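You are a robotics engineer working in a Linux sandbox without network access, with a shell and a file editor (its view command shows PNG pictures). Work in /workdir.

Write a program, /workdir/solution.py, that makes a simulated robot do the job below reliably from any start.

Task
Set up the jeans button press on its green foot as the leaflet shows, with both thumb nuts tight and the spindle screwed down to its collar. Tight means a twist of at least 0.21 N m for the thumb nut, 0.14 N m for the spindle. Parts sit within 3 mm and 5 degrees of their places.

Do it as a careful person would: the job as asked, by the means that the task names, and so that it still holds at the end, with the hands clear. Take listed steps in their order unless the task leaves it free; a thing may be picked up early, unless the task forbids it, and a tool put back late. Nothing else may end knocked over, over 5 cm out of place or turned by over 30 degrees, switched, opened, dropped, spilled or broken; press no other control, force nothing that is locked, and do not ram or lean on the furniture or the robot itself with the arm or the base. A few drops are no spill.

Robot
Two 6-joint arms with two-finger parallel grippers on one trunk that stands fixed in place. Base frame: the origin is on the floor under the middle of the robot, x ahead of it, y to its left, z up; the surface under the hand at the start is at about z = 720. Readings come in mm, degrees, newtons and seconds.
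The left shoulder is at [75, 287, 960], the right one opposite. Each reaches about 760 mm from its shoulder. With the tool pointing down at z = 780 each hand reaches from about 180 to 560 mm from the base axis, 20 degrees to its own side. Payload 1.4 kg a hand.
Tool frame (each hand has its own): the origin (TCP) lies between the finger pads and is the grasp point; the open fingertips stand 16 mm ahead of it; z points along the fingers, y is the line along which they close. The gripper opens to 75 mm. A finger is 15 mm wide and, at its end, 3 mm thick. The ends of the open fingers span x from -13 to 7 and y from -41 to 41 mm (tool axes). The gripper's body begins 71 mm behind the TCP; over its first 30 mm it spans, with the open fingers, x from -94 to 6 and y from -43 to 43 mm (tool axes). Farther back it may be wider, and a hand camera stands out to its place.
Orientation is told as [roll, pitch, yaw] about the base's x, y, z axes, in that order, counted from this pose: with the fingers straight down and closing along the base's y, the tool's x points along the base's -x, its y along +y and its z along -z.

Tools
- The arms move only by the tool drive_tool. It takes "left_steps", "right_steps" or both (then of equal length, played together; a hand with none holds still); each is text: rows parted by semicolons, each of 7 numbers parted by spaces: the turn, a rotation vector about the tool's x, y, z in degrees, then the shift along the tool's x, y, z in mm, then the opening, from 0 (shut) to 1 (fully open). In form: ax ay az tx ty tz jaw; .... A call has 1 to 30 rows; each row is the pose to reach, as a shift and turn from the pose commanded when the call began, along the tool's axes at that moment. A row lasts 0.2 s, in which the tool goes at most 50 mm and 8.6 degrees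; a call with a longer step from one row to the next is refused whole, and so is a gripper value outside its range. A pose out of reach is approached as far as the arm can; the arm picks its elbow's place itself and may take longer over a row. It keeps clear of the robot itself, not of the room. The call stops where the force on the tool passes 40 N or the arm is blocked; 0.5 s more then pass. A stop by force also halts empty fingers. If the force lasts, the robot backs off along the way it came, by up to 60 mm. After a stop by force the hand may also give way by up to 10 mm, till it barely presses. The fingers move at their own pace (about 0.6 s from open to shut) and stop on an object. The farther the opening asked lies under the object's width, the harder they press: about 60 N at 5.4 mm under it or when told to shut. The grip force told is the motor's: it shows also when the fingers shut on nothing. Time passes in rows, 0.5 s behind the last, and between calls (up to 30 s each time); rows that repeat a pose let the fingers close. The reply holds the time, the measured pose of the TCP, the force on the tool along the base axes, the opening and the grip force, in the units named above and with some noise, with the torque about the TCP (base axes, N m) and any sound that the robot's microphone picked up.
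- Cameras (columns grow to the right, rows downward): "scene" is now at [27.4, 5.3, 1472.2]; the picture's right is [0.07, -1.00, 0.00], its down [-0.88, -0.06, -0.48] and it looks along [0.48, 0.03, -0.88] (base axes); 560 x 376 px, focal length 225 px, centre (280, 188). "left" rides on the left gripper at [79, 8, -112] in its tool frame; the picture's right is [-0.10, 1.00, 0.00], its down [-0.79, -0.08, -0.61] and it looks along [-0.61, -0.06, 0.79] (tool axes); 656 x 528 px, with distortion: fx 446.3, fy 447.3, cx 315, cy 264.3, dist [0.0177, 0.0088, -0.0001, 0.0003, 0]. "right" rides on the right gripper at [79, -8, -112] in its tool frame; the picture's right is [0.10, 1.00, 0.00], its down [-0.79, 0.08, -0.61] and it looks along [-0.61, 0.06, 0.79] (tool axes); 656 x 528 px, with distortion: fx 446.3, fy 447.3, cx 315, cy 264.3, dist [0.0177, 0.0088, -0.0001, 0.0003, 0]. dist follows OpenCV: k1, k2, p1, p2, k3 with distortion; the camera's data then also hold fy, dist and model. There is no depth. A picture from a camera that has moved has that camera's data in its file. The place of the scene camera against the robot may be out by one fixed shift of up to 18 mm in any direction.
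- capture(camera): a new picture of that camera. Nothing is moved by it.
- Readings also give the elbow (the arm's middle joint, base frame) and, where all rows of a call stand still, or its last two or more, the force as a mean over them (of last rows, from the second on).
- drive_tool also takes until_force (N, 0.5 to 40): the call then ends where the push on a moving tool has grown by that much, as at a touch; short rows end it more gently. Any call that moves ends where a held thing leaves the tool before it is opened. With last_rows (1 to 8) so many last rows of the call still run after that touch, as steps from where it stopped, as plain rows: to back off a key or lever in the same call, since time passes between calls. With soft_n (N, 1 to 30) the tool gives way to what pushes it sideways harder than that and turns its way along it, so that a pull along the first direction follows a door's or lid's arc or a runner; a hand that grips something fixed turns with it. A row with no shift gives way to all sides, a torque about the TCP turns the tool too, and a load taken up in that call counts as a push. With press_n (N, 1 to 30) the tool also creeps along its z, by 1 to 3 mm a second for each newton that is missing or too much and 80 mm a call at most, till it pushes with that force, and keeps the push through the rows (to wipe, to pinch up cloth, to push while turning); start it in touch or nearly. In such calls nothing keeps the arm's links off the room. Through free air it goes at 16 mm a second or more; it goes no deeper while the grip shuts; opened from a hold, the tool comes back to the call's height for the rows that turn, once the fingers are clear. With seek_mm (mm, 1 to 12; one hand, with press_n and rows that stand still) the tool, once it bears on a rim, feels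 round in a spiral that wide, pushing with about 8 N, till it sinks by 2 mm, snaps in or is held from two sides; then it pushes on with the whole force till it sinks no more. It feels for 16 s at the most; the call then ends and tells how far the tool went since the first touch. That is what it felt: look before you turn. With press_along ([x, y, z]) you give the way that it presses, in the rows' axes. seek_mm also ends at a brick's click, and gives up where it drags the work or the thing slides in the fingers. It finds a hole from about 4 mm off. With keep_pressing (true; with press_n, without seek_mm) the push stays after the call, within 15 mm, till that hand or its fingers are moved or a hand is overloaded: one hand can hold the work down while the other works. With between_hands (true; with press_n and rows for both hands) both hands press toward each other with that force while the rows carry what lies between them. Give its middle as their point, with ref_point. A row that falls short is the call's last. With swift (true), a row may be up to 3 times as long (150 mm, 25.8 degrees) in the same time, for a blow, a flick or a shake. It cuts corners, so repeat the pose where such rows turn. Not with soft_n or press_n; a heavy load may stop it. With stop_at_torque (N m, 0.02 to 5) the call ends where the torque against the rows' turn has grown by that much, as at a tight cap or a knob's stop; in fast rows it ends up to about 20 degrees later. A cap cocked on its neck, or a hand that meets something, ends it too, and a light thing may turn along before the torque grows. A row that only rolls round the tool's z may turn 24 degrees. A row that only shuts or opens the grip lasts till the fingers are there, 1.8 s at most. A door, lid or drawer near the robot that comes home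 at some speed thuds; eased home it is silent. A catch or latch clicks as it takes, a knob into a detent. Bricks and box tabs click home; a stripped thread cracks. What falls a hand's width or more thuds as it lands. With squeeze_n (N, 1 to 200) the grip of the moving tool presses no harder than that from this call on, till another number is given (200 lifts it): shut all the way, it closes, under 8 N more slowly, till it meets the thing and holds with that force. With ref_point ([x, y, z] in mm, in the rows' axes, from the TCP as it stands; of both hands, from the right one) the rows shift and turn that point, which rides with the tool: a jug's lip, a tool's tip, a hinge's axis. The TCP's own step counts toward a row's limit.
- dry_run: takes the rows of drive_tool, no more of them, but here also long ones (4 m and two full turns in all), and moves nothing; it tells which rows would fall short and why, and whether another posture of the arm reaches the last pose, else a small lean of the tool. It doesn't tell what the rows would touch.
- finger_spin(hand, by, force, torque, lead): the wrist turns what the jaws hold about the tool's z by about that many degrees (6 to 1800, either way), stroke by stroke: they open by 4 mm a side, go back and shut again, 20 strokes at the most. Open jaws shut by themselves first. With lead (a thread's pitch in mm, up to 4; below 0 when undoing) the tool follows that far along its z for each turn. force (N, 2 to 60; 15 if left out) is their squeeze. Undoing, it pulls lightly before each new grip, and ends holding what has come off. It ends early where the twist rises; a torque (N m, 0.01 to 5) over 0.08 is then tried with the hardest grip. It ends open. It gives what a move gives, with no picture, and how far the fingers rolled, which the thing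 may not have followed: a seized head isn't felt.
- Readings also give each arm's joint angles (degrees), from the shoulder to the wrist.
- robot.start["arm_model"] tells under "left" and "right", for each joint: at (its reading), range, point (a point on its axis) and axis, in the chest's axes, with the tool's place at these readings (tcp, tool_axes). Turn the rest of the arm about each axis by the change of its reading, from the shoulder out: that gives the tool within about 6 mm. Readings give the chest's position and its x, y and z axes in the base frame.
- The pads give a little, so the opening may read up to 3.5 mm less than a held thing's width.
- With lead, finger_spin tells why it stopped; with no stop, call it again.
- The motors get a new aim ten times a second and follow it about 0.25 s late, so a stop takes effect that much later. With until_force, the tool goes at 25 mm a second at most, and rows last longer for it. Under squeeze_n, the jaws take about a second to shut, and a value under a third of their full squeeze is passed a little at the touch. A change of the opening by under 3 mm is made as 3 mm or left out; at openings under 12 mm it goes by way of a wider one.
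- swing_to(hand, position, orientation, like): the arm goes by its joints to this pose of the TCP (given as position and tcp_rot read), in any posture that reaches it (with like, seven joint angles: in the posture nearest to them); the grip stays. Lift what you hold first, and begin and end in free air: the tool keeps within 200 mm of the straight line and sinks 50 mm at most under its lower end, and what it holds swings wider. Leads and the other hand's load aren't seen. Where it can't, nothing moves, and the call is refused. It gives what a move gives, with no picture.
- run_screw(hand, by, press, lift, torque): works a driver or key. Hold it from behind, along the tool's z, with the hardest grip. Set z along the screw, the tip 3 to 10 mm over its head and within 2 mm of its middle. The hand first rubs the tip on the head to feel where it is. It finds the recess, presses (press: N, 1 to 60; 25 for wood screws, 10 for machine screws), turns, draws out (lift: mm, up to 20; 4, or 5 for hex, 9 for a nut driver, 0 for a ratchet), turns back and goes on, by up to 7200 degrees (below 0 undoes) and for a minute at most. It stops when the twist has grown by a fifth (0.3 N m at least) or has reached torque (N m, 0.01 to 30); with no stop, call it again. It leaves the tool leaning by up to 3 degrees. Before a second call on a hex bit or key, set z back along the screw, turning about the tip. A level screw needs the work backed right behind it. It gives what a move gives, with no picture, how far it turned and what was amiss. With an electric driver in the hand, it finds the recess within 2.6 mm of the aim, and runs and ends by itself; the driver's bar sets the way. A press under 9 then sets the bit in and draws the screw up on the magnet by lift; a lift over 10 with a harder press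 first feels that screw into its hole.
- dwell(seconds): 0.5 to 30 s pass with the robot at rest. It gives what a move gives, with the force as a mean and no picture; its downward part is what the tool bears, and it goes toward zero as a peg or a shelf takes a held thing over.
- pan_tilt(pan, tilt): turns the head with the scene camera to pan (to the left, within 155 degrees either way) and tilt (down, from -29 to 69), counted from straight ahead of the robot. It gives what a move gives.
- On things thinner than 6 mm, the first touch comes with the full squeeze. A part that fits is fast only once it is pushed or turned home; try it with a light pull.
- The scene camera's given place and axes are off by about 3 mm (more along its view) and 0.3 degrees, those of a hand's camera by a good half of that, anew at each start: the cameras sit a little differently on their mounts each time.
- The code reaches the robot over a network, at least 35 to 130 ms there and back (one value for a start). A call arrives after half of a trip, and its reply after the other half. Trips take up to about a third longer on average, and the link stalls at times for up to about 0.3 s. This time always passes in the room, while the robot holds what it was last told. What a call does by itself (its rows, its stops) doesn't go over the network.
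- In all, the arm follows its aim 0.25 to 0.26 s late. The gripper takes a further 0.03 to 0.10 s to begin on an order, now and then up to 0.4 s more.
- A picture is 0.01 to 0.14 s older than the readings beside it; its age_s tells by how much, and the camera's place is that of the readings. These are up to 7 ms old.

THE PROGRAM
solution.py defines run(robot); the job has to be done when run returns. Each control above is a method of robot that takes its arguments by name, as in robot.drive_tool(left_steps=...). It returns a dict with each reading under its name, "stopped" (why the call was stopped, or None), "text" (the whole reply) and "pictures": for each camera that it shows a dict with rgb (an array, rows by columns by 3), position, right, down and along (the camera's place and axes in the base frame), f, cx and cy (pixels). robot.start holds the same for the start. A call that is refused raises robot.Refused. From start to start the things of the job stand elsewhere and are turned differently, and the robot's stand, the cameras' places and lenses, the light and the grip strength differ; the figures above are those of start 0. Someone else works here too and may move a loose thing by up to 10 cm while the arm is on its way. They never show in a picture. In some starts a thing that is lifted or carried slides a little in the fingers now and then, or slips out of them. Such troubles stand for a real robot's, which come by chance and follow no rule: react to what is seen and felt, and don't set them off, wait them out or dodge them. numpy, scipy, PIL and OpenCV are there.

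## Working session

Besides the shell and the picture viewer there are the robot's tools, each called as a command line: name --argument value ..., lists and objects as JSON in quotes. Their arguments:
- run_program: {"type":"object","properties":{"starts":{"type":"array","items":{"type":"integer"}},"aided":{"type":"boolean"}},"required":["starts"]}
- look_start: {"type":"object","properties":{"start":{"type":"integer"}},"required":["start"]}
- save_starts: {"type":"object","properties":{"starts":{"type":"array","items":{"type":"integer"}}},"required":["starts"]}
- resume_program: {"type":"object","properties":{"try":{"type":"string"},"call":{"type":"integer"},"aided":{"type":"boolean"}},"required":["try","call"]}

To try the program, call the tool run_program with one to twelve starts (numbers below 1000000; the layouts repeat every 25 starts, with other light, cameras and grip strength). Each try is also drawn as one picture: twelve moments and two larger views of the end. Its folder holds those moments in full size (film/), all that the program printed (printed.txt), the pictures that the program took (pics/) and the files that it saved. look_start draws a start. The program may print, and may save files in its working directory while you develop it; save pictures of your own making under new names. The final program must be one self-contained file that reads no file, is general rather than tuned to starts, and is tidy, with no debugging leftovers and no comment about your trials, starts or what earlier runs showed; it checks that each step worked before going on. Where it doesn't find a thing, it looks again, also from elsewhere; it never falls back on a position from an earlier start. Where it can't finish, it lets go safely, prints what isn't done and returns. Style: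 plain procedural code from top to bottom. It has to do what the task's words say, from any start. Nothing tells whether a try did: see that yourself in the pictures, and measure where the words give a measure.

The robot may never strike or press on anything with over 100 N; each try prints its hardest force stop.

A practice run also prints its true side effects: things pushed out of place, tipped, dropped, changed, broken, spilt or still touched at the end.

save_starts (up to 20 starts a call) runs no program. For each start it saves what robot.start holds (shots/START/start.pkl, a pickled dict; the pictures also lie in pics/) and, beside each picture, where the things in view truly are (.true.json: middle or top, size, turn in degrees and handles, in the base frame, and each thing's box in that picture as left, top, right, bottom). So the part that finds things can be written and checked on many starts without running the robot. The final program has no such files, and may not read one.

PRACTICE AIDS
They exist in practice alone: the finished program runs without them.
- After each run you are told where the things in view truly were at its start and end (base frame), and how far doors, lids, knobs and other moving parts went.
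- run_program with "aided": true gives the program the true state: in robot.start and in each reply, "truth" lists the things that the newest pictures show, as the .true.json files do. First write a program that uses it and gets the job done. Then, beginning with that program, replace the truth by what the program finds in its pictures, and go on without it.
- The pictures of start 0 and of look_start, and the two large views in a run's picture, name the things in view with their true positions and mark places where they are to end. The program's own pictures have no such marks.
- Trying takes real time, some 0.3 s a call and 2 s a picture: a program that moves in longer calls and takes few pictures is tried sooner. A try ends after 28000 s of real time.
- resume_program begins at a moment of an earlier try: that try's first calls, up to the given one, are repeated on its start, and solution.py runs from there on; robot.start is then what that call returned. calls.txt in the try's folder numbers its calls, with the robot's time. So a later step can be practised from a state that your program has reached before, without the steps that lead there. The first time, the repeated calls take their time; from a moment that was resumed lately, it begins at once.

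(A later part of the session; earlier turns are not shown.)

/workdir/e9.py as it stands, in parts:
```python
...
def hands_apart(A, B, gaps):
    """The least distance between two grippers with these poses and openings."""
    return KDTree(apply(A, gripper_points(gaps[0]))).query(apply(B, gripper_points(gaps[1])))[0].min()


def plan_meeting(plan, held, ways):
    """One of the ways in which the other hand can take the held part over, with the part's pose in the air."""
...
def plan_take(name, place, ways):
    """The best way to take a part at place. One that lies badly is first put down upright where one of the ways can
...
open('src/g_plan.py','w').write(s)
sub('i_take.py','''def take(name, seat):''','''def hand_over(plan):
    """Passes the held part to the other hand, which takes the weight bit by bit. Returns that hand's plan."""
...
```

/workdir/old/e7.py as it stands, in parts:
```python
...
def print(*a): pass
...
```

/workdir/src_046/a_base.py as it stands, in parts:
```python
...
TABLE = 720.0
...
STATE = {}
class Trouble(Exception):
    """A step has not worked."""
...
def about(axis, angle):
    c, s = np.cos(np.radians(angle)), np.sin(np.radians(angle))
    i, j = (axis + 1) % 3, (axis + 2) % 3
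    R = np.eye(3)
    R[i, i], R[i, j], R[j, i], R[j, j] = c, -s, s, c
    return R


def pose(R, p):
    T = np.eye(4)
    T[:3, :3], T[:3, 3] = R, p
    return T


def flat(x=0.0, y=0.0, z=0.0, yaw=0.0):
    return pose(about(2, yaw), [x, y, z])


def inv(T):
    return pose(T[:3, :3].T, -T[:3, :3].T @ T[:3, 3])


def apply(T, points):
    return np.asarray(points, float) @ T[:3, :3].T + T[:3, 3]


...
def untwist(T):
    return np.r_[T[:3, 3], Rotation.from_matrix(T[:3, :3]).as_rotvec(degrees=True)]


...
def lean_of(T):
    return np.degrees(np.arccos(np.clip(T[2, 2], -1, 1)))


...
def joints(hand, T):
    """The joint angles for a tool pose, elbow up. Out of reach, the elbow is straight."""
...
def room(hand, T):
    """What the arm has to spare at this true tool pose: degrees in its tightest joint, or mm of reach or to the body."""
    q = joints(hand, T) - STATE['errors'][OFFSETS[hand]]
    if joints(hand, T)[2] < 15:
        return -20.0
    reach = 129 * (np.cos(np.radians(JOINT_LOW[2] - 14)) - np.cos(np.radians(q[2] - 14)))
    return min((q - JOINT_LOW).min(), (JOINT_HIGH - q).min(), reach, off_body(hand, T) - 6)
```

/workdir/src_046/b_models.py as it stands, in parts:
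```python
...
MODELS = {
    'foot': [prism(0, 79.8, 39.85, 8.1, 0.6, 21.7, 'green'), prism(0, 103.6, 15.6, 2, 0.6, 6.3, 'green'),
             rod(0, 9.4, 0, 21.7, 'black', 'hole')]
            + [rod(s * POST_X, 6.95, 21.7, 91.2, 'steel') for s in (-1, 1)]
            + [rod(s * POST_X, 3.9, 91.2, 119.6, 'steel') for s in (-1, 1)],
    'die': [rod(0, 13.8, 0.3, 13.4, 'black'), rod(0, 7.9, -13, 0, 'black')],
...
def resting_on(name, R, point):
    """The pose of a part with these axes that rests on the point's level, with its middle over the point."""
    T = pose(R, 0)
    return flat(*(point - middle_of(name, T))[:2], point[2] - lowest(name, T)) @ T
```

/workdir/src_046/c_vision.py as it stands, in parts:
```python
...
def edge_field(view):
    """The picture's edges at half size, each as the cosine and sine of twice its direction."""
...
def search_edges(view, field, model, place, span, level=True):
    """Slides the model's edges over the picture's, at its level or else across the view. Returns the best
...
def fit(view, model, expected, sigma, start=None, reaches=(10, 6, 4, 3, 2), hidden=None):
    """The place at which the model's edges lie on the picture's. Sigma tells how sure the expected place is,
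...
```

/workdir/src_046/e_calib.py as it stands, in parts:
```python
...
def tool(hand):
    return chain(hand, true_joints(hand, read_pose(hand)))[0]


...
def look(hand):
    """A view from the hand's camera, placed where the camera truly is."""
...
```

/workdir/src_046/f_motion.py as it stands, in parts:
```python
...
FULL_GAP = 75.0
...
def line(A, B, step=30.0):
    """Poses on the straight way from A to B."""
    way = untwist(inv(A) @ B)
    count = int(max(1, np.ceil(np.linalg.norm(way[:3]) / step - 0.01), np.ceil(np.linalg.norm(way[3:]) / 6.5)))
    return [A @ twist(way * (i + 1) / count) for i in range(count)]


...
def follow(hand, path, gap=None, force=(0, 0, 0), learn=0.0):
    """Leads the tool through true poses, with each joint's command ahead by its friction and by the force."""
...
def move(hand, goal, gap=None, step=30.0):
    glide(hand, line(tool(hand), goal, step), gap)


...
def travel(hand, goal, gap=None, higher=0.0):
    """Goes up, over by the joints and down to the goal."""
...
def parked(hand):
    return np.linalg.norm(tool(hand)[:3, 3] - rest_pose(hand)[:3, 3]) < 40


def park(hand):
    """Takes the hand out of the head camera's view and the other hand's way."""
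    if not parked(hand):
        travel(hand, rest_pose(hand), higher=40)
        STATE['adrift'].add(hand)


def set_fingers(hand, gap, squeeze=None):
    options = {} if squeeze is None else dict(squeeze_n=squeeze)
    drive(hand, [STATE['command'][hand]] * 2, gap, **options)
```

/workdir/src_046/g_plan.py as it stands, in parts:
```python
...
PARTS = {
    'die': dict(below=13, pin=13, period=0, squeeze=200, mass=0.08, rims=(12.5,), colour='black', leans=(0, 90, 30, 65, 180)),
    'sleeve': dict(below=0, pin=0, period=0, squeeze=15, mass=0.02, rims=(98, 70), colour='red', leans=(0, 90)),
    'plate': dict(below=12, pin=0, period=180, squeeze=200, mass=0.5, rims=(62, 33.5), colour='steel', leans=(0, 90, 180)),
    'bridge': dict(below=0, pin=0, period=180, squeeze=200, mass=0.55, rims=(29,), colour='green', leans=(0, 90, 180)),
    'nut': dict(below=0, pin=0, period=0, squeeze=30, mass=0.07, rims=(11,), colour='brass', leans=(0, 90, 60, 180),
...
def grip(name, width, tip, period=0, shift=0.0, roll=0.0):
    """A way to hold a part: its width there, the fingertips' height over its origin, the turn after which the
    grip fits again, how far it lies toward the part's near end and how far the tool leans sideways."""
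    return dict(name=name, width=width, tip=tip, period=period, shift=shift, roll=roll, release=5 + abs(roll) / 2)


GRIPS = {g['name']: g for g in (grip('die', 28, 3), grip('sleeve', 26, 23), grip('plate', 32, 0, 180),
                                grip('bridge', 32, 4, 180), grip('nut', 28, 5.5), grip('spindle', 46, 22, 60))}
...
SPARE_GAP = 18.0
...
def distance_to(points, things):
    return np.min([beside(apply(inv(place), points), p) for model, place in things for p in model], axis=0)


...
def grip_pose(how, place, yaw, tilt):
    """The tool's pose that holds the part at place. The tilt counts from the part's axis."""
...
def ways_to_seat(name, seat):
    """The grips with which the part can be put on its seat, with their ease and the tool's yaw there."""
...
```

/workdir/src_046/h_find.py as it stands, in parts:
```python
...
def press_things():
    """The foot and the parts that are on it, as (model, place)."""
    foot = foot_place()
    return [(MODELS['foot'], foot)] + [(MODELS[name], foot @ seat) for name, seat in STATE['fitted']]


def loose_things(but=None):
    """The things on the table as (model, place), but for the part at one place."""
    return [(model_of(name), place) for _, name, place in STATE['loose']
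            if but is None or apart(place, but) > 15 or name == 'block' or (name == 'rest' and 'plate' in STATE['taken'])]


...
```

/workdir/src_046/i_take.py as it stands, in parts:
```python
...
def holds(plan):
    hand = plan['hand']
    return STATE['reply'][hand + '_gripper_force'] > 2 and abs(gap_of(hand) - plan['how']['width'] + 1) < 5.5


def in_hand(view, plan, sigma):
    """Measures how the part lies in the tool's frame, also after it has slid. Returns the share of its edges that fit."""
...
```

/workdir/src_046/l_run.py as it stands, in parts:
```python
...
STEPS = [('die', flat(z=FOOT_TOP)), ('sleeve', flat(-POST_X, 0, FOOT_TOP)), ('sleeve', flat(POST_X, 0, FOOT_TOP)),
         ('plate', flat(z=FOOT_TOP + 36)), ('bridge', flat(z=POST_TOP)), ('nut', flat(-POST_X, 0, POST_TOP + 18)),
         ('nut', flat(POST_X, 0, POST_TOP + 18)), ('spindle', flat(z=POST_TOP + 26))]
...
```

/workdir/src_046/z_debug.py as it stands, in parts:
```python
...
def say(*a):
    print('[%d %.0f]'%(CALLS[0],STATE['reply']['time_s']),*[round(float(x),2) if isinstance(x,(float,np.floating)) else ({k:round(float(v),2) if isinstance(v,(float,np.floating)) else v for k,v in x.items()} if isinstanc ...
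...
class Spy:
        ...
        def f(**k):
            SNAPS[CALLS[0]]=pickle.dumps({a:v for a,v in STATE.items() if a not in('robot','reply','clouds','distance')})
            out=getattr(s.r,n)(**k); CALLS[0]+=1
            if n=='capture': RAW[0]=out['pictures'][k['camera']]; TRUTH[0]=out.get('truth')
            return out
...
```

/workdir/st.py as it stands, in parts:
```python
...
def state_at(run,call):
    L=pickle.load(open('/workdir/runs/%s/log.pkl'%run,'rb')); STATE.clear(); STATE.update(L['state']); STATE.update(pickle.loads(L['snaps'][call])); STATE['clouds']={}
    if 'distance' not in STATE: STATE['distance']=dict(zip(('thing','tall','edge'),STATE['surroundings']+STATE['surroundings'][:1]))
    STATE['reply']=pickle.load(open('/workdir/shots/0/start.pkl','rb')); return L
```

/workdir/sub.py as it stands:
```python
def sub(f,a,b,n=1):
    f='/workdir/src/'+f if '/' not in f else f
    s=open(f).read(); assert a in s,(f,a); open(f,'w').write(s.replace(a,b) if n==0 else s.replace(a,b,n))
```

```bash
cd /workdir; cat src/l_run.py src/z_debug.py build.py sub.py show.py st.py x16.py
```

```text
# ---------------------------------------------------------------- the job

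STEPS = [('die', flat(z=FOOT_TOP)), ('sleeve', flat(-POST_X, 0, FOOT_TOP)), ('sleeve', flat(POST_X, 0, FOOT_TOP)),
         ('plate', flat(z=FOOT_TOP + 36)), ('bridge', flat(z=POST_TOP)), ('nut', flat(-POST_X, 0, POST_TOP + 18)),
         ('nut', flat(POST_X, 0, POST_TOP + 18)), ('spindle', flat(z=POST_TOP + 26))]
PATIENCE = 1200.0   # seconds for one part


def start_state(robot):
    STATE.clear()
    STATE.update({'robot': robot, 'reply': robot.start, 'errors': np.zeros(28), 'foot views': [], 'head shift': flat(),
                  'head': None, 'adrift': set(SIDE), 'clouds': {}, 'fitted': [], 'loose': [], 'taken': set(),
                  'distance': {'tall': np.full(MAP_SIZE, 500.0)}, 'plan': None})
    STATE['command'] = {hand: read_pose(hand) for hand in SIDE}
    STATE['mount'] = {hand: inv(read_pose(hand)) @ camera_pose(robot.start['pictures'][hand]) for hand in SIDE}
    STATE['gap'] = {hand: FULL_GAP for hand in SIDE}
    STATE['load'] = {hand: 0.0 for hand in SIDE}
    STATE['bias'] = {hand: np.zeros(6) for hand in SIDE}
    STATE['strain'] = {hand: np.zeros(6) for hand in SIDE}


def carrying():
    plan = STATE['plan']
    return bool(plan and holds(plan) and STATE['load'][plan['hand']])


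def free_hand():
    """Puts what the hand carries on the table. Fingers that carry nothing open and rise."""
    plan = STATE['plan']
    if carrying():
        T = tool(plan['hand'])
        upright = lean_of(T @ plan['held']) < 45 and plan['name'] != 'spindle'
        for lean in [0] * upright + [PARTS[plan['name']]['leans'][1], lean_of(T @ plan['held'])]:
            plan['down'] = plan_down(plan, T, lean, [])
            if plan['down'] is not None:
                return set_down(plan)
        raise Trouble('there is no room to put it down')
    if plan:
        STATE['lost'], STATE['last'] = True, [np.r_[tool(plan['hand'])[:2, 3], TABLE]]
        let_go(plan, 8)


def rise_on_press(name, seat):
    """How high the part stands over its seat, or None if it isn't there. One that sits badly is noted as astray."""
    plan = dict(name=name, seat=seat, foot=foot_place())
    view = look_at(apply(foot_place() @ seat, [0, 0, 15]), max(clear_height(), TABLE + seat[2, 3] + 100))
    rises = np.r_[np.arange(0, PARTS[name]['rims'][-1] - 4, 8), PARTS[name]['rims']]
    seen = seen_on_seat(view, plan, rises) if view else None
    if seen is None:
        return None
    if apart(seen, flat()) < 3 and lean_of(seen) < 5 and seen[2, 3] < 1.4 * resting(name) + 2.5:
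        return seen[2, 3]
    STATE['astray'] = foot_place() @ seat @ seen
    return None


def fit_part(name, seat):
    """Tries until the part is on its seat. After a trouble it looks anew where the part is."""
    STATE.update(astray=None, lost=False, last=[], tried=dict(take=[], turn=[]))
    near_press, failures, began = False, 0, STATE['reply']['time_s']
    for attempt in range(12):
        if STATE['reply']['time_s'] > began + PATIENCE:
            break
        try:
            if STATE['plan'] and not (carrying() and 'seat' in STATE['plan'] and failures % 2):
                free_hand()
            STATE['lost'] |= attempt > 1
            rise = rise_on_press(name, seat) if near_press and not STATE['plan'] else None
            if rise is None:
                plan = STATE['plan'] or take(name, seat)
                near_press, failures = True, failures + 1
                (start_nut if name == 'nut' else put_on)(plan)
            if 'pitch' in PARTS[name]:
                screw_down(name, seat, THREAD - 1 if rise is None else rise)
            say('FITTED', name, attempt)  #D
            return
        except (Trouble, STATE['robot'].Refused) as trouble:
            print('The %s: %s.' % (name, str(trouble).split(' (the readings')[0].split(';')[0]))
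            say('TROUBLE', name, trouble, truth(name))  #D
    raise Trouble('the %s does not get to its place' % name)


def withdraw():
    """Frees the hands and takes them away from the work."""
    for step in [free_hand] * 2 + [partial(park, hand) for hand in SIDE] * 2:
        try:
            step()
        except (Trouble, STATE['robot'].Refused) as trouble:
            print('While withdrawing: %s.' % trouble)


def run(robot):
    start_state(robot)
    try:
        find_foot()
        for name, seat in STEPS:
            fit_part(name, seat)
            STATE['fitted'].append((name, seat))
        print('The press is set up.')
    except (Trouble, robot.Refused) as trouble:
        print('Stopped, as %s. Not done: %s.' % (trouble, ', '.join(name for name, _ in STEPS[len(STATE['fitted']):])))
    withdraw()
    head_view(0, 58)  #D

import pickle, time, zlib
np.set_printoptions(precision=1, suppress=True, linewidth=220)
def drawn(view, scale=1, last=9):
    im=np.clip(view['rgb'][:,:,::-1],0,255).astype(np.uint8); im=cv2.resize(im,None,fx=scale,fy=scale,interpolation=cv2.INTER_CUBIC)
    cs,_=cv2.findContours(cv2.resize(view['hidden'],None,fx=scale,fy=scale),cv2.RETR_LIST,cv2.CHAIN_APPROX_NONE); cv2.drawContours(im,cs,-1,(255,128,0),1)
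    for T,M,good in view.get('drawn',[])[-last:]:
        uv=(project(view,apply(T,M['points']))+.5)*scale-.5
        for p,g in zip(uv,good): cv2.circle(im,tuple(int(round(x)) for x in p),1,(0,255,255) if g else (255,0,255),-1)
    return im[::-1,::-1].copy()
import copy, traceback
KEPT=[]; DEBUG=open('debug.txt','a',buffering=1) if __name__!='dev' else None
def say(*a):
    print('[%d %.0f]'%(CALLS[0],STATE['reply']['time_s']),*[round(float(x),2) if isinstance(x,(float,np.floating)) else ({k:round(float(v),2) if isinstance(v,(float,np.floating)) else v for k,v in x.items()} if isinstance(x,dict) else x) for x in a],file=DEBUG)
SNAPS={}; CALLS=[0]; TRACE=[]; TRUTH=[None]; RAW=[None]
def trace(hand,options):
    r=STATE['reply']; TRACE.append(dict(call=CALLS[0],hand=hand,cmd=STATE['command'][hand].copy(),read=read_pose(hand),tool=tool(hand),options=options,F=r[hand+'_wrist_force'],T=r[hand+'_torque'],gap=gap_of(hand),grip=r[hand+'_gripper_force'],stopped=r['stopped'],t=r['time_s'],text=extra(r)))
    if 'sound' in r['text'] or 'heard' in r['text']: say('   SOUND',extra(r))
def rep(plan, tag):
    h = plan['hand']; r = STATE['reply']
    say(tag, 'rise', rise_of(plan), 'xy', (tool(h) @ plan['held'])[:2, 3] - (plan['foot'] @ plan['seat'])[:2, 3], 'lag', lag(h), 'T', r[h + '_torque'][2], 'F', r[h + '_wrist_force'][2], 'gap', gap_of(h), r[h + '_gripper_force'])
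def extra(r):
    return ' | '.join(l for l in r['text'].splitlines() if not l.startswith(('time_s','left_','right_','chest','head pan')))
def restore(robot):
    import zlib,base64
    STATE.clear(); STATE.update(pickle.loads(zlib.decompress(base64.b64decode(SAVED[1])))); CALLS[0]=SAVED[0]
    STATE.update(robot=robot,reply=robot.start,clouds={}); STATE.setdefault('strain',{h:np.zeros(6) for h in SIDE}); STATE['distance']={k:m.astype(float) for k,m in STATE['distance'].items()}
def truth(name):
    return [(t['centre'],t['yaw'],t.get('tilt')) for t in TRUTH[0] or [] if name in t['name']]
def keep(hand,view):
    KEPT.append(dict(call=CALLS[0],hand=hand,raw={k:x for k,x in RAW[0].items() if k!='rgb'},truth=TRUTH[0],gap=gap_of(hand) if hand in SIDE else 0,camera=view['camera'],tool=view.get('tool'),joints=view.get('joints'),drawn=view.setdefault('drawn',[]),hidden=zlib.compress(np.packbits(view['hidden']).tobytes())))
class Spy:
    def __init__(s,r): s.r=r; s.start=r.start; s.Refused=r.Refused
    def __getattr__(s,n):
        def f(**k):
            SNAPS[CALLS[0]]=pickle.dumps({a:v for a,v in STATE.items() if a not in('robot','reply','clouds','distance')})
            out=getattr(s.r,n)(**k); CALLS[0]+=1
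            if n=='capture': RAW[0]=out['pictures'][k['camera']]; TRUTH[0]=out.get('truth')
            return out
        return f
def snapshot():
    return copy.deepcopy({k:v for k,v in STATE.items() if k not in('robot','reply','clouds')})
def debug_run(f):
    def g(robot):
        try: f(Spy(robot))
        except Exception: print(traceback.format_exc()[-160:]); say(traceback.format_exc()[-1200:])
        pickle.dump(dict(snaps=SNAPS,trace=TRACE,state=snapshot(),views=KEPT),open('log.pkl','wb'))
    return g
run=debug_run(run)
import glob,sys,re,pickle,zlib,base64
def source(final=False,extra=(),saved=''):
    fs=sorted(glob.glob('/workdir/src/[a-y]_*.py')); t=''.join(open(f).read() for f in fs)
    if final: t=''.join(l for l in t.splitlines(True) if not l.rstrip().endswith('#D'))
    else: t+=open('/workdir/src/z_debug.py').read()+saved+''.join(open(e).read() for e in extra)
    return t
if __name__=='__main__':
    final='final' in sys.argv; saved=''
    for a in sys.argv[1:]:
        if a.startswith('at='):
            run,call=a[3:].split(':'); d=(glob.glob('/workdir/runs/'+run)+sorted(glob.glob('/workdir/runs/'+run+'*')))[0]; L=pickle.load(open(d+'/log.pkl','rb'))
            S=L.get('snaps',{}).get(int(call)); S=pickle.loads(S) if S else L['state']
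            S['distance']={k:m.clip(0,255).astype('uint8') for k,m in (L['state'].get('distance') or dict(zip(('thing','tall','edge'),L['state']['surroundings']+L['state']['surroundings'][:1]))).items()}
            saved='\nSAVED=(%s,%r)\n'%(call,base64.b64encode(zlib.compress(pickle.dumps(S))))
    t=source(final,[a for a in sys.argv[1:] if a.endswith('.py')],saved)
    open('/workdir/solution.py','w').write(t); open('/workdir/dev.py','w').write(source()); compile(t,'s','exec'); print(len(t.splitlines()),'lines')
def sub(f,a,b,n=1):
    f='/workdir/src/'+f if '/' not in f else f
    s=open(f).read(); assert a in s,(f,a); open(f,'w').write(s.replace(a,b) if n==0 else s.replace(a,b,n))
from dev import *
import sys,glob,os
def load(run):
    d=glob.glob('/workdir/runs/'+run+'*')[0] if not os.path.isdir('/workdir/runs/'+run) else '/workdir/runs/'+run
    L=pickle.load(open(d+'/log.pkl','rb'))
    fs=sorted([f for f in glob.glob(d+'/pics/*.png') if not os.path.basename(f).startswith('000_')],key=lambda f:int(os.path.basename(f).split('_')[0]))
    for v,f in zip(L['views'],fs[-len(L['views']):]): v['file']=f
    return d,L
def get(d,v):
    f=v['file']
    V=prepare(dict(v['raw'],rgb=cv2.imread(f)[:,:,::-1])); V['camera']=v['camera']; V['tool']=v['tool']; V['drawn']=v['drawn']
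    V['hidden']=np.unpackbits(np.frombuffer(zlib.decompress(v['hidden']),np.uint8) if isinstance(v['hidden'],bytes) else v['hidden'])[:V['hidden'].size].reshape(V['hidden'].shape); return V
if __name__=='__main__':
    d,L=load(sys.argv[1]); ims=[]
    for c in sys.argv[2:]:
        v=min(L['views'],key=lambda v:abs(v['call']-int(c))); im=drawn(get(d,v))
        im=im[110:528,70:590].copy() if v['hand']!='scene' else cv2.resize(im[::-1,::-1],(520,418))
        cv2.putText(im,str(v['call']),(5,20),0,0.7,(0,0,255),2); ims.append(im)
    n=3 if len(ims)>4 or len(ims)==3 else 2
    while len(ims)%n: ims.append(ims[0]*0)
    cv2.imwrite('/workdir/v/a.png',np.vstack([np.hstack(ims[i:i+n]) for i in range(0,len(ims),n)]))
from dev import *
import sys
def state_at(run,call):
    L=pickle.load(open('/workdir/runs/%s/log.pkl'%run,'rb')); STATE.clear(); STATE.update(L['state']); STATE.update(pickle.loads(L['snaps'][call])); STATE['clouds']={}
    if 'distance' not in STATE: STATE['distance']=dict(zip(('thing','tall','edge'),STATE['surroundings']+STATE['surroundings'][:1]))
    STATE['reply']=pickle.load(open('/workdir/shots/0/start.pkl','rb')); return L

def run(robot):
    start_state(robot)
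    find_foot()
    rng = np.random.default_rng(int(abs(STATE['errors'][0]) * 1e5))
    out = []
    names = {'die': 'cup die', 'sleeve': 'sleeve', 'plate': 'punch plate', 'bridge': 'bridge', 'nut': 'thumb nut', 'spindle': 'spindle'}
    for k in (1, 5, 4, 3, 0, 7):
        name, seat = STEPS[k]
        try:
            plan = take(name, seat, 0)
            hand = plan['hand']; plan['foot'] = foot_place()
            origin = (tool(hand) @ plan['held'])[:3, 3] - [0, 0, PARTS[name]['below'] + 22]
            goal = flat(z=PARTS[name]['rims'][0] + 18) @ holding_at(plan)
            z = clear_height() + PARTS[name]['below'] + plan['how']['tip']
            up = raised(hand, tool(hand), z)
            path = line(tool(hand), up, 10) + line(up, raised(hand, goal, z), 10)
            n = min(int(rng.uniform(1, 22)), len(path) - 3)
            glide(hand, path[:n][::-3][::-1])
            at = (tool(hand) @ plan['held'])[:3, 3]
            STATE['load'][hand] = 0
            set_fingers(hand, plan['how']['width'] + 3); set_fingers(hand, 75); STATE['plan'] = None
            head_view(0, 58)
            ts = [t for t in TRUTH[0] if names[name] in t['name']]
            if not ts:
                print(name, 'from', (at - origin).round(), 'UNSEEN'); look_at(np.r_[at[:2], TABLE], TABLE + 200)
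                ts = [t for t in TRUTH[0] if names[name] in t['name']]
            if not ts: continue
            t = min(ts, key=lambda t: np.hypot(*(t['centre'][:2] - at[:2])) - 200 * (t['tilt'] > 5))
            print(name, 'from', (at - origin).round(), 'lies', (t['centre'] - np.r_[at[:2], TABLE]).round(), t['tilt'])
            look_at(np.r_[t['centre'][:2], TABLE + 10], TABLE + 170)
            out.append((name, CALLS[0], t))
            STATE['loose'] = [s for s in STATE['loose'] if s[1] != 'plate on rest' or name != 'plate']
        except Trouble as e:
            print(name, 'trouble', str(e)[:50]); recover()
    pickle.dump(out, open('drops.pkl', 'wb'))
run = debug_run(run)
```

```bash
cd /workdir; python3 - <<'E'
s=open('e9.py').read()
s=s[:s.index("sub('i_take.py'")]
s+='''
sub('i_take.py',"def take(name, seat):",\'\'\'def reach_for(plan, place):
    """Leads the open fingers round a part that the other hand holds out at about place, and shuts them."""
    hand, model = plan['hand'], MODELS[plan['name']]
    travel(hand, place @ inv(plan['held']) @ flat(z=-70), plan['how']['width'] + SPARE_GAP + 10, higher=100)
    for back in (30, 0):
        view = look(hand)
        starts = [place, search_edges(view, edge_field(view), model, place, 30, level=False)[1]]
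        found = max((fit(view, model, place, [5] * 3 + [3] * 3, start) for start in starts), key=lambda f: f['good'] * f['share'])
        say('  offered', round(found['share'], 2), found['good'], untwist(inv(place) @ found['place']))  #D
        place = found['place'] if found['share'] > 0.4 else place
        move(hand, place @ inv(plan['held']) @ flat(z=-back), step=6)
    say('  reached', untwist(inv(tool(hand)) @ place @ inv(plan['held'])))  #D
    plan['held'] = inv(tool(hand)) @ place
    set_fingers(hand, 0, PARTS[plan['name']]['squeeze'])
    if not holds(plan):
        raise Trouble('the other hand has not got hold of it')


def step_back(hand):
    set_fingers(hand, FULL_GAP)
    follow(hand, line(tool(hand), tool(hand) @ flat(z=-70), 10))
    park(hand)


def hand_over(plan):
    """Passes the held part to the other hand. Returns that hand's plan."""
    onward, mass = plan['onward'], PARTS[plan['name']]['mass']
    giver, taker, lifted = plan['hand'], onward['hand'], tool(plan['hand'])
    try:
        travel(giver, onward['meeting'] @ inv(plan['held']), higher=100)
        in_hand(look(giver), plan, 2)
        reach_for(onward, tool(giver) @ plan['held'])
    except Trouble:
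        if not parked(taker):
            step_back(taker)
        travel(giver, lifted, higher=100)
        raise
    for hand, lift in ((taker, 9.81 * mass), (giver, -9.81 * mass)):
        follow(hand, [tool(hand)], force=[0, 0, lift])
    STATE['plan'], STATE['load'][giver], STATE['load'][taker] = onward, 0.0, mass
    step_back(giver)
    in_hand(look(taker), onward, 3)
    return onward


def take(name, seat):\'\'\')
sub('g_plan.py',"""        taker = plan_meeting(plan, inv(grip_pose(plan['how'], place, plan['yaw'], plan['tilt'])) @ place, ways)
        if taker:
            return dict(plan, taker=taker)""","""        onward = plan_meeting(plan, inv(grip_pose(plan['how'], place, plan['yaw'], plan['tilt'])) @ place, ways)
        if onward:
            return dict(plan, onward=onward)""")
sub('i_take.py',"if k not in ('how', 'down')}","if k not in ('how', 'down', 'onward')}")
sub('i_take.py',"""        if 'down' not in plan:
""","""        if 'onward' in plan:
            plan = hand_over(plan)
        if 'down' not in plan:
""")
sub('l_run.py',"""        T = tool(plan['hand'])
        upright = lean_of(T @ plan['held']) < 45 and plan['name'] != 'spindle'
        for lean in [0] * upright + [PARTS[plan['name']]['leans'][1], lean_of(T @ plan['held'])]:
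""","""        name, T = plan['name'], tool(plan['hand'])
        now = lean_of(T @ plan['held'])
        for lean in [0] * int(now < 45 and name != 'spindle') + [PARTS[name]['leans'][1]] * (not is_long(name)) + [now]:
""")
'''
open('e9.py','w').write(s)
E
python3 e9.py && python3 build.py && cat t_any2.py | head -60; cat t_plan2.py; ls runs | tail -30
```

```text
2157 lines
from t_drop import *
import time
from t_any import any_pose as old_any
_r=pickle.load(open('shots/0/start.pkl','rb'))
seats=dict(STEPS[::-1])
for d,L,name,call,t,v in drops():
    if t['tilt']<3 : continue
    STATE.clear(); STATE.update(L['state']); STATE.update(pickle.loads(L['snaps'][call-1])); V=get(d,v)
    STATE.update(clouds={},reply=_r,taken={name},tried=[]); STATE['loose']=[(l,{'full block':'block','plate on rest':'rest'}.get(n,n),P) for l,n,P in STATE['loose']]
    hide_lookalikes(V,name)
    t0=time.time(); a,P=poses_near(V,name,np.array(t['centre']),TABLE+np.array([0,12,24]),90)[0]; forget(name,flat(*middle_of(name,P)))
    STATE['fitted']=STEPS[:[n for n,_ in STEPS].index(name)]
    out='%s %s %d: %.2f lean %.0f %.1fs'%(d[-2:],name,t['tilt'],a,lean_of(P),time.time()-t0)
    ways=ways_to_seat(name,seats[name])
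    for k in range(4):
        t0=time.time(); p=plan_take(name,P,ways)
        if not p: out+=' NONE %.0fs'%(time.time()-t0); break
        T=grip_pose(p['how'],P,p['yaw'],p['tilt']); wt=lambda T:np.degrees(np.arctan2(-T[2,0],-T[2,2]))
        out+=' | %s t%d w%.0f e%.2f'%(p['hand'][0],p['tilt'],wt(T),p['ease'])
        if 'down' not in p: break
        P=p['down']@inv(T)@P; out+=' > w%.0f lean %.0f %s %.0fs'%(wt(p['down']),lean_of(P),P[:2,3].round(),time.time()-t0)
        l=min(PARTS[name]['leans'],key=lambda l:abs(l-lean_of(P))); ax=np.cross([0,0,1],P[:3,2]); ax/=np.linalg.norm(ax)
        P=resting_on(name,turn(ax*(l-lean_of(P)))@P[:3,:3],np.r_[middle_of(name,P)[:2],TABLE])
    print(out,flush=True)
from t_plan import *
import time
_r=pickle.load(open('shots/0/start.pkl','rb')); STATE['reply']=_r; STATE['mount']={h:inv(read_pose(h))@camera_pose(_r['pictures'][h]) for h in SIDE}; STATE['tried']=dict(take=[],turn=[])
for s in map(int,sys.argv[1:]) if len(sys.argv)>1 else range(25):
    STATE.update(errors=np.zeros(28),clouds={},fitted=[],foot=foot_of(s),distance={k:np.full(MAP_SIZE,500.) for k in ('thing','tall','edge')},taken=set(),load={h:0 for h in SIDE})
    th,g=layout(s); d,sp=g('cup die')[0],g('spindle')[0]; way=(sp[:3,3]-d[:3,3])/85
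    B=flat(*(d[:3,3]+45*way),np.degrees(np.arctan2(way[1],way[0])))
    STATE['loose']=[(1,'bridge',T) for T in g('bridge')]+[(1,'sleeve',T) for T in g('spring sleeve')]+[(1,'nut',T) for T in g('thumb nut')]+[(1,'block',B)]+[(1,'rest',T) for T in g('punch plate')]
    out='%2d'%s
    for name,seat,_ in STEPS:
        seen_as,inside=holder(name); c=[x for x in STATE['loose'] if x[1]==seen_as]
        if not c: continue
        ways=ways_to_seat(name,seat)
        ps=[(plan_take(name,x[2]@inside,ways),x) for x in c]
        p,x=max(ps,key=lambda p:(p[0] or {'ease':0})['ease'])
        out+=' %s:%s'%(name[:3],'%s%d/%.2f'%(p['hand'][0],p['tilt'],p['ease']) if p else 'NONE')
        if p and name=='die': out+='(%d)'%wrap(p['seat_yaw']-yaw_of(foot_place()),180)
        if p and ('down' in p or p['how'] is not GRIPS[name]): out+='[%d,%d,%d>%s]'%(p['how']['width'],p['how']['shift'],p['how']['roll'],p['down'][:2,3].round() if 'down' in p else '')
        if p and best_viewpoint(p['hand'],apply(x[2],[0,0,15]),p['yaw'],5,890) is None: out+='NOVIEW'
        if 'pitch' in PARTS[name]:
            STATE['reply']=_r; import io,contextlib
            with contextlib.redirect_stdout(io.StringIO()): q=plan_strokes(name,seat)
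            STATE['tried']['turn']=[]; out+='{%s%d,%d}'%(q['hand'][0],q['tilt'],q['first']-q['last'])
        if name!='die': STATE['loose']=[y for y in STATE['loose'] if y is not x]
        STATE['fitted'].append((name,seat)); STATE['taken'].add(name)
    print(out,flush=True)
043_start2
043_start24
043_start4
043_start5
043_start6
043_start7
043_start9
044_start0
044_start1
044_start10
044_start13
044_start14
044_start19
044_start23
044_start3
044_start5
044_start6
045_start0
046_start11
046_start12
046_start14
046_start15
046_start16
046_start17
046_start2
046_start24
046_start4
046_start7
046_start8
046_start9
```

```bash
cd /workdir; cat > t_turn.py <<'E'
from st import *
import time,re
rng=np.random.default_rng(int(sys.argv[1]))
for run in sys.argv[2:]:
  txt=open('runs/%s/debug.txt'%run).read()
  for k,name in ((3,'plate'),(4,'bridge')):
    m=[int(x) for x in re.findall(r'\[(\d+) \d+\] FITTED',txt)]
    if len(m)<k: continue
    state_at(run,m[k-1]+1); STATE['fitted']=STEPS[:k]; STATE['taken']|={name}; STATE['loose']=[s for s in STATE['loose'] if s[1]!=name]; STATE['tried']=dict(take=[],turn=[])
    ways=ways_to_seat(name,STEPS[k][1])
    for lean in [180,90,180,90]+[60]*(name=='plate'):
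        while True:
            pt=np.array([rng.uniform(280,620),rng.uniform(-300,350),TABLE])
            P=resting_on(name,about(2,rng.uniform(0,360))@about(0,lean),pt)
            if distance_to(apply(P,[(x,0,8) for x in range(-68,69,17)]),press_things()+loose_things()).min()>22: break
        out='%s %s %d %s yaw %.0f'%(run[4:],name,lean,pt[:2].round(),np.degrees(np.arctan2(P[1,0],P[0,0])))
        for n in range(3):
            t0=time.time(); p=plan_take(name,P,ways)
            if not p: out+=' NONE %.0fs'%(time.time()-t0); break
            out+=' | %s t%d s%d r%d e%.2f %.0fs'%(p['hand'][0],p['tilt'],p['how']['shift'],p['how']['roll'],p['ease'],time.time()-t0)
            if 'onward' in p:
                o=p['onward']; T=grip_pose(p['how'],P,p['yaw'],p['tilt']); G=o['meeting']@inv(P)@T; K=o['meeting']@inv(o['held'])
                out+=' => %s t%d s%d giver q%s taker q%s'%(o['hand'][0],o['tilt'],o['how']['shift'],joints(p['hand'],G).round(),joints(o['hand'],K).round())
            if 'down' not in p: break
            P=p['down']@inv(grip_pose(p['how'],P,p['yaw'],p['tilt']))@P
        print(out,flush=True)
E
(python3 t_turn.py 1 046_start2 046_start9 > v/t1.txt 2>&1 &); python3 t_turn.py 2 046_start14 046_start8; sleep 20; cat v/t1.txt
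```

```text
start14 plate 180 [311.  90.] yaw -98 | r t15 s45 r180 e0.00 11s | r t15 s-45 r180 e0.00 14s | r t15 s-45 r180 e0.00 21s
start14 plate 90 [ 344. -264.] yaw 99 | l t30 s45 r90 e0.28 3s => r t45 s48 giver q[-29.  -6. 132.  -6. -31. -90.] taker q[22. 13. 95. 42. 46. 13.]
start14 plate 180 [427. 135.] yaw 152 | l t15 s45 r180 e0.00 44s | l t15 s45 r180 e0.00 36s | l t15 s45 r180 e0.00 35s
start14 plate 90 [495. 329.] yaw -114 NONE 0s
start14 plate 60 [454. 279.] yaw -81 NONE 0s
start14 bridge 180 [388. 301.] yaw 170 NONE 0s
start14 bridge 90 [349. 275.] yaw -115 | l t15 s45 r90 e0.31 1s => r t45 s0 giver q[-38.  -7. 132.  -6.  -8. -86.] taker q[26. 21. 85. 42. 44.  8.]
start14 bridge 180 [456.  86.] yaw -50 | l t15 s45 r180 e0.00 27s | l t15 s45 r180 e0.00 29s | l t15 s45 r180 e0.00 29s
start14 bridge 90 [429. 280.] yaw -139 | l t30 s45 r90 e0.28 2s => r t45 s0 giver q[-29.  -6. 132.  -6. -31. -90.] taker q[26. 21. 85. 42. 44.  8.]
start8 plate 180 [562.  24.] yaw -111 | r t30 s45 r180 e0.00 30s | r t15 s45 r180 e0.00 48s | r t15 s45 r180 e0.00 48s
start8 plate 90 [ 318. -287.] yaw -60 | r t15 s45 r-90 e0.30 1s => l t40 s0 giver q[ 38.  -7. 133.  -7.   8.  86.] taker q[-27.  26.  77.  51. -42. -12.]
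start8 plate 180 [381. 303.] yaw -78 | l t15 s-45 r180 e0.00 45s | l t15 s-45 r180 e0.00 43s | l t15 s-45 r180 e0.00 42s
start8 plate 90 [ 284. -107.] yaw 4 | l t10 s-45 r-90 e0.31 12s => r t25 s0 giver q[-19.  24.  93.  21. -48.  45.] taker q[ 34.  12.  94.  36.   8. -44.]
start8 plate 60 [ 561. -228.] yaw 21 | r t15 s45 r-90 e0.34 1s => l t40 s0 giver q[ 38.  -7. 133.  -7.   8.  86.] taker q[-27.  26.  77.  51. -42. -12.]
start8 bridge 180 [614. -10.] yaw 115 NONE 0s
start8 bridge 90 [297. -47.] yaw 132 | r t15 s-45 r90 e0.29 9s => l t15 s0 giver q[ 20.  20.  99.  13.  44. -49.] taker q[-31.  19.  82.  49. -16.  39.]
Still running in the background as job /tmp/bash_jobs.1000/d746c3474498 (pid 3890).
```

```bash
cd /workdir; cat v/t1.txt; pgrep -af t_turn; sed -n '/^def hands_apart/,/^def plan_take/p' src/g_plan.py
```

```text
start2 plate 180 [289. 190.] yaw -166 | l t15 s-45 r180 e0.00 42s | l t15 s-45 r180 e0.00 35s | l t15 s-45 r180 e0.00 37s
start2 plate 90 [607. 171.] yaw -165 | l t25 s45 r90 e0.29 1s => r t40 s0 giver q[-32.  -7. 133.  -7. -23. -89.] taker q[27. 26. 77. 51. 42. 12.]
start2 plate 180 [301. 117.] yaw -53 | l t15 s-45 r180 e0.00 46s | l t15 s-45 r180 e0.00 39s | l t15 s-45 r180 e0.00 42s
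start2 plate 90 [330. 233.] yaw -114 | r t25 s45 r90 e0.33 0s => l t15 s0 giver q[ 39.   4. 102.  36.   5. -48.] taker q[-22.  11. 113.   7. -43.  51.]
start2 plate 60 [573. 270.] yaw 170 | l t15 s45 r90 e0.35 1s => r t40 s0 giver q[-38.  -7. 133.  -7.  -8. -86.] taker q[27. 26. 77. 51. 42. 12.]
start2 bridge 180 [ 373. -295.] yaw -128 NONE 24s
start2 bridge 90 [525. 243.] yaw 101 | l t15 s45 r90 e0.31 1s => r t45 s0 giver q[-38.  -7. 132.  -6.  -8. -86.] taker q[26. 21. 85. 42. 44.  8.]
start2 bridge 180 [ 608. -202.] yaw 174 NONE 10s
start2 bridge 90 [288. 138.] yaw -29 | l t20 s-45 r-90 e0.34 0s => r t25 s0 giver q[-21.  16. 105.   6. -40.  53.] taker q[ 34.  11.  94.  37.   8. -43.]
start9 plate 180 [363. 200.] yaw 76 | r t20 s45 r180 e0.00 32s | r t15 s45 r180 e0.00 41s | r t15 s45 r180 e0.00 40s
start9 plate 90 [ 563. -259.] yaw -63 | r t15 s45 r-90 e0.31 1s => l t40 s0 giver q[ 38.  -7. 133.  -7.   8.  86.] taker q[-27.  26.  77.  51. -42. -12.]
start9 plate 180 [ 282. -129.] yaw 152 | l t15 s-45 r180 e0.00 35s | l t15 s45 r180 e0.00 26s | l t15 s45 r180 e0.00 25s
start9 plate 90 [316. 112.] yaw 137 | l t5 s45 r90 e0.33 6s => r t40 s0 giver q[-44.  -5. 131.  -6.   8. -83.] taker q[27. 26. 77. 51. 42. 12.]
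start9 plate 60 [396.  53.] yaw 71 | r t15 s45 r-90 e0.34 1s => l t40 s0 giver q[ 38.  -7. 133.  -7.   8.  86.] taker q[-27.  26.  77.  51. -42. -12.]
start9 bridge 180 [ 619. -142.] yaw 92 NONE 0s
start9 bridge 90 [ 305. -132.] yaw -85 | l t20 s-45 r-90 e0.33 2s => r t40 s0 giver q[-28.   0. 126.  -8.  -8.  74.] taker q[ 30.  10. 100.  26.  22. -21.]
start9 bridge 180 [479. 246.] yaw -98 | l t15 s-45 r180 e0.00 13s | l t15 s45 r180 e0.00 12s | l t15 s45 r180 e0.00 12s
start9 bridge 90 [404.  -9.] yaw 132 | l t15 s45 r90 e0.35 0s => r t40 s0 giver q[-38.  -7. 132.  -6.  -8. -86.] taker q[27. 26. 75. 52. 42. 12.]
def hands_apart(A, B, gaps):
    """The least distance between two grippers with these poses and openings."""
    return KDTree(apply(A, gripper_points(gaps[0]))).query(apply(B, gripper_points(gaps[1])))[0].min()


def plan_meeting(plan, held, ways):
    """One of the ways in which the other hand can take the held part over, with the part's pose in the air."""
    for way, yaw in product(sorted(ways, key=lambda way: -way['ease']), (0, 180)):
        giver, taker = inv(held), grip_pose(way['how'], flat(), yaw, way['tilt'])
        gaps = [round(p['how']['width'] + SPARE_GAP) for p in (plan, way)]
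        if way['hand'] == plan['hand'] or way['how']['roll'] or any(
                hands_apart(giver @ flat(z=-a), taker @ flat(z=-b), gaps) < 7 for a, b in ((0, 0), (0, 30), (30, 0), (0, 70), (70, 0))):
            continue

        def spare(place):
            hands = [(plan['hand'], place @ giver), (way['hand'], place @ taker)]
            return min(min(room(hand, T), room(hand, T @ flat(z=-70)), SIDE[hand] * apply(T, -WRIST_TO_TCP)[1] - 60) for hand, T in hands)

        place = max((pose(about(2, a) @ about(0, b), MEETING) for a in range(0, 360, 30) for b in range(0, 360, 30)), key=spare)
        if spare(place) > 12:
            return dict(way, held=inv(taker), meeting=place)
    return None


def plan_turn_over(name, place, ways):
    """A way to take a long part that lies on its back or side, and to pass it to the other hand the right way up."""
    grips = grips_for(name, grips=TURNING_GRIPS)
    givers = [giver for giver in grips if any(way['hand'] != giver['hand'] for way in ways)]
    for plan in usable(place, givers)[:12]:
        onward = plan_meeting(plan, inv(grip_pose(plan['how'], place, plan['yaw'], plan['tilt'])) @ place, ways)
        if onward:
            return dict(plan, onward=onward)
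    return plan_relay(place, grips, [(lean_of(place), givers)])


def plan_take(name, place, ways):
```

```bash
cd /workdir; cat > t_meet.py <<'E'
from st import *
import time
state_at('046_start9',300)
STATE['errors'][:24]=0
name='bridge'
for shift,gt,tt,yaw in product((45,-45),(15,35),(15,40),(0,180)):
    how=grip(name,32,4,180,shift,180)
    giver=inv(flat())@grip_pose(how,flat(),0,gt); taker=grip_pose(GRIPS[name],flat(),yaw,tt)
    d=[round(hands_apart(giver@flat(z=-a),taker@flat(z=-b),[50,50])) for a,b in ((0,0),(0,30),(30,0),(0,70),(70,0))]
    def spare(place):
        hands=[('left',place@giver),('right',place@taker)]
        return min(min(room(h,T),room(h,T@flat(z=-70))) for h,T in hands)
    out=''
    for x,z in ((400,990),(480,990),(330,990),(400,1090)):
        c=[(spare(pose(about(1,c)@about(2,a)@about(0,b),[x,0,z])),a,b,c) for a in (0,180) for b in (90,-90) for c in range(0,360,20)]
        out+=' %s'%np.round(max(c))
    print(shift,gt,tt,yaw,d,out)
E
python3 t_meet.py
```

```text
45 15 15 0 [28, 35, 48, 62, 81]  [  9. 180. -90. 200.] [ 11. 180. -90. 180.] [  6. 180. -90. 200.] [ 12. 180. -90. 180.]
45 15 15 180 [26, 47, 47, 80, 80]  [-20. 180.  90. 340.] [-20. 180.  90. 340.] [-20. 180.  90. 340.] [-20. 180.  90. 340.]
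45 15 40 0 [23, 23, 48, 43, 81]  [  9. 180. -90. 200.] [ 10. 180. -90. 200.] [  1. 180. -90. 200.] [ 17. 180. -90. 180.]
45 15 40 180 [26, 53, 46, 91, 81]  [-20. 180.  90. 340.] [-20. 180.  90. 340.] [-20. 180.  90. 340.] [-20. 180.  90. 340.]
45 35 15 0 [30, 35, 53, 62, 90]  [ 10. 180. -90. 200.] [ 10. 180. -90. 200.] [ -0. 180. -90. 200.] [ 12. 180. -90. 180.]
45 35 15 180 [26, 46, 52, 80, 89]  [-20. 180.  90. 340.] [-20. 180.  90. 340.] [-20. 180.  90. 340.] [-20. 180.  90. 340.]
45 35 40 0 [23, 24, 52, 43, 91]  [ 10. 180. -90. 200.] [ 13. 180. -90. 200.] [ -0. 180. -90. 200.] [ 13. 180. -90. 180.]
45 35 40 180 [28, 53, 52, 91, 89]  [-20. 180.  90. 340.] [-20. 180.  90. 340.] [-20. 180.  90. 340.] [-20. 180.  90. 340.]
-45 15 15 0 [28, 48, 35, 81, 62]  [ 11. 180. -90. 200.] [ 11. 180. -90. 180.] [ 10. 180. -90. 200.] [ 12. 180. -90. 180.]
-45 15 15 180 [31, 36, 36, 62, 62]  [-20. 180.  90. 340.] [-20. 180.  90. 340.] [-20. 180.  90. 340.] [-20. 180.  90. 340.]
-45 15 40 0 [29, 55, 35, 92, 62]  [ 11. 180. -90. 200.] [ 12. 180. -90. 200.] [  1. 180. -90. 200.] [ 14. 180. -90. 180.]
-45 15 40 180 [24, 24, 37, 43, 62]  [-20. 180.  90. 340.] [-20. 180.  90. 340.] [-20. 180.  90. 340.] [-20. 180.  90. 340.]
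-45 35 15 0 [25, 48, 26, 81, 47]  [11.  0. 90. 20.] [ 11. 180. -90. 180.] [  9. 180. -90. 200.] [ 12. 180. -90. 180.]
-45 35 15 180 [26, 37, 27, 62, 47]  [-20. 180.  90. 340.] [-20. 180.  90. 340.] [-20. 180.  90. 340.] [-20. 180.  90. 340.]
-45 35 40 0 [25, 54, 26, 93, 47]  [ 13. 180. -90. 200.] [ 14. 180. -90. 200.] [  1. 180. -90. 200.] [ 17. 180. -90. 180.]
-45 35 40 180 [25, 25, 28, 43, 47]  [-20. 180.  90. 340.] [-20. 180.  90. 340.] [-20. 180.  90. 340.] [-20. 180.  90. 340.]
```

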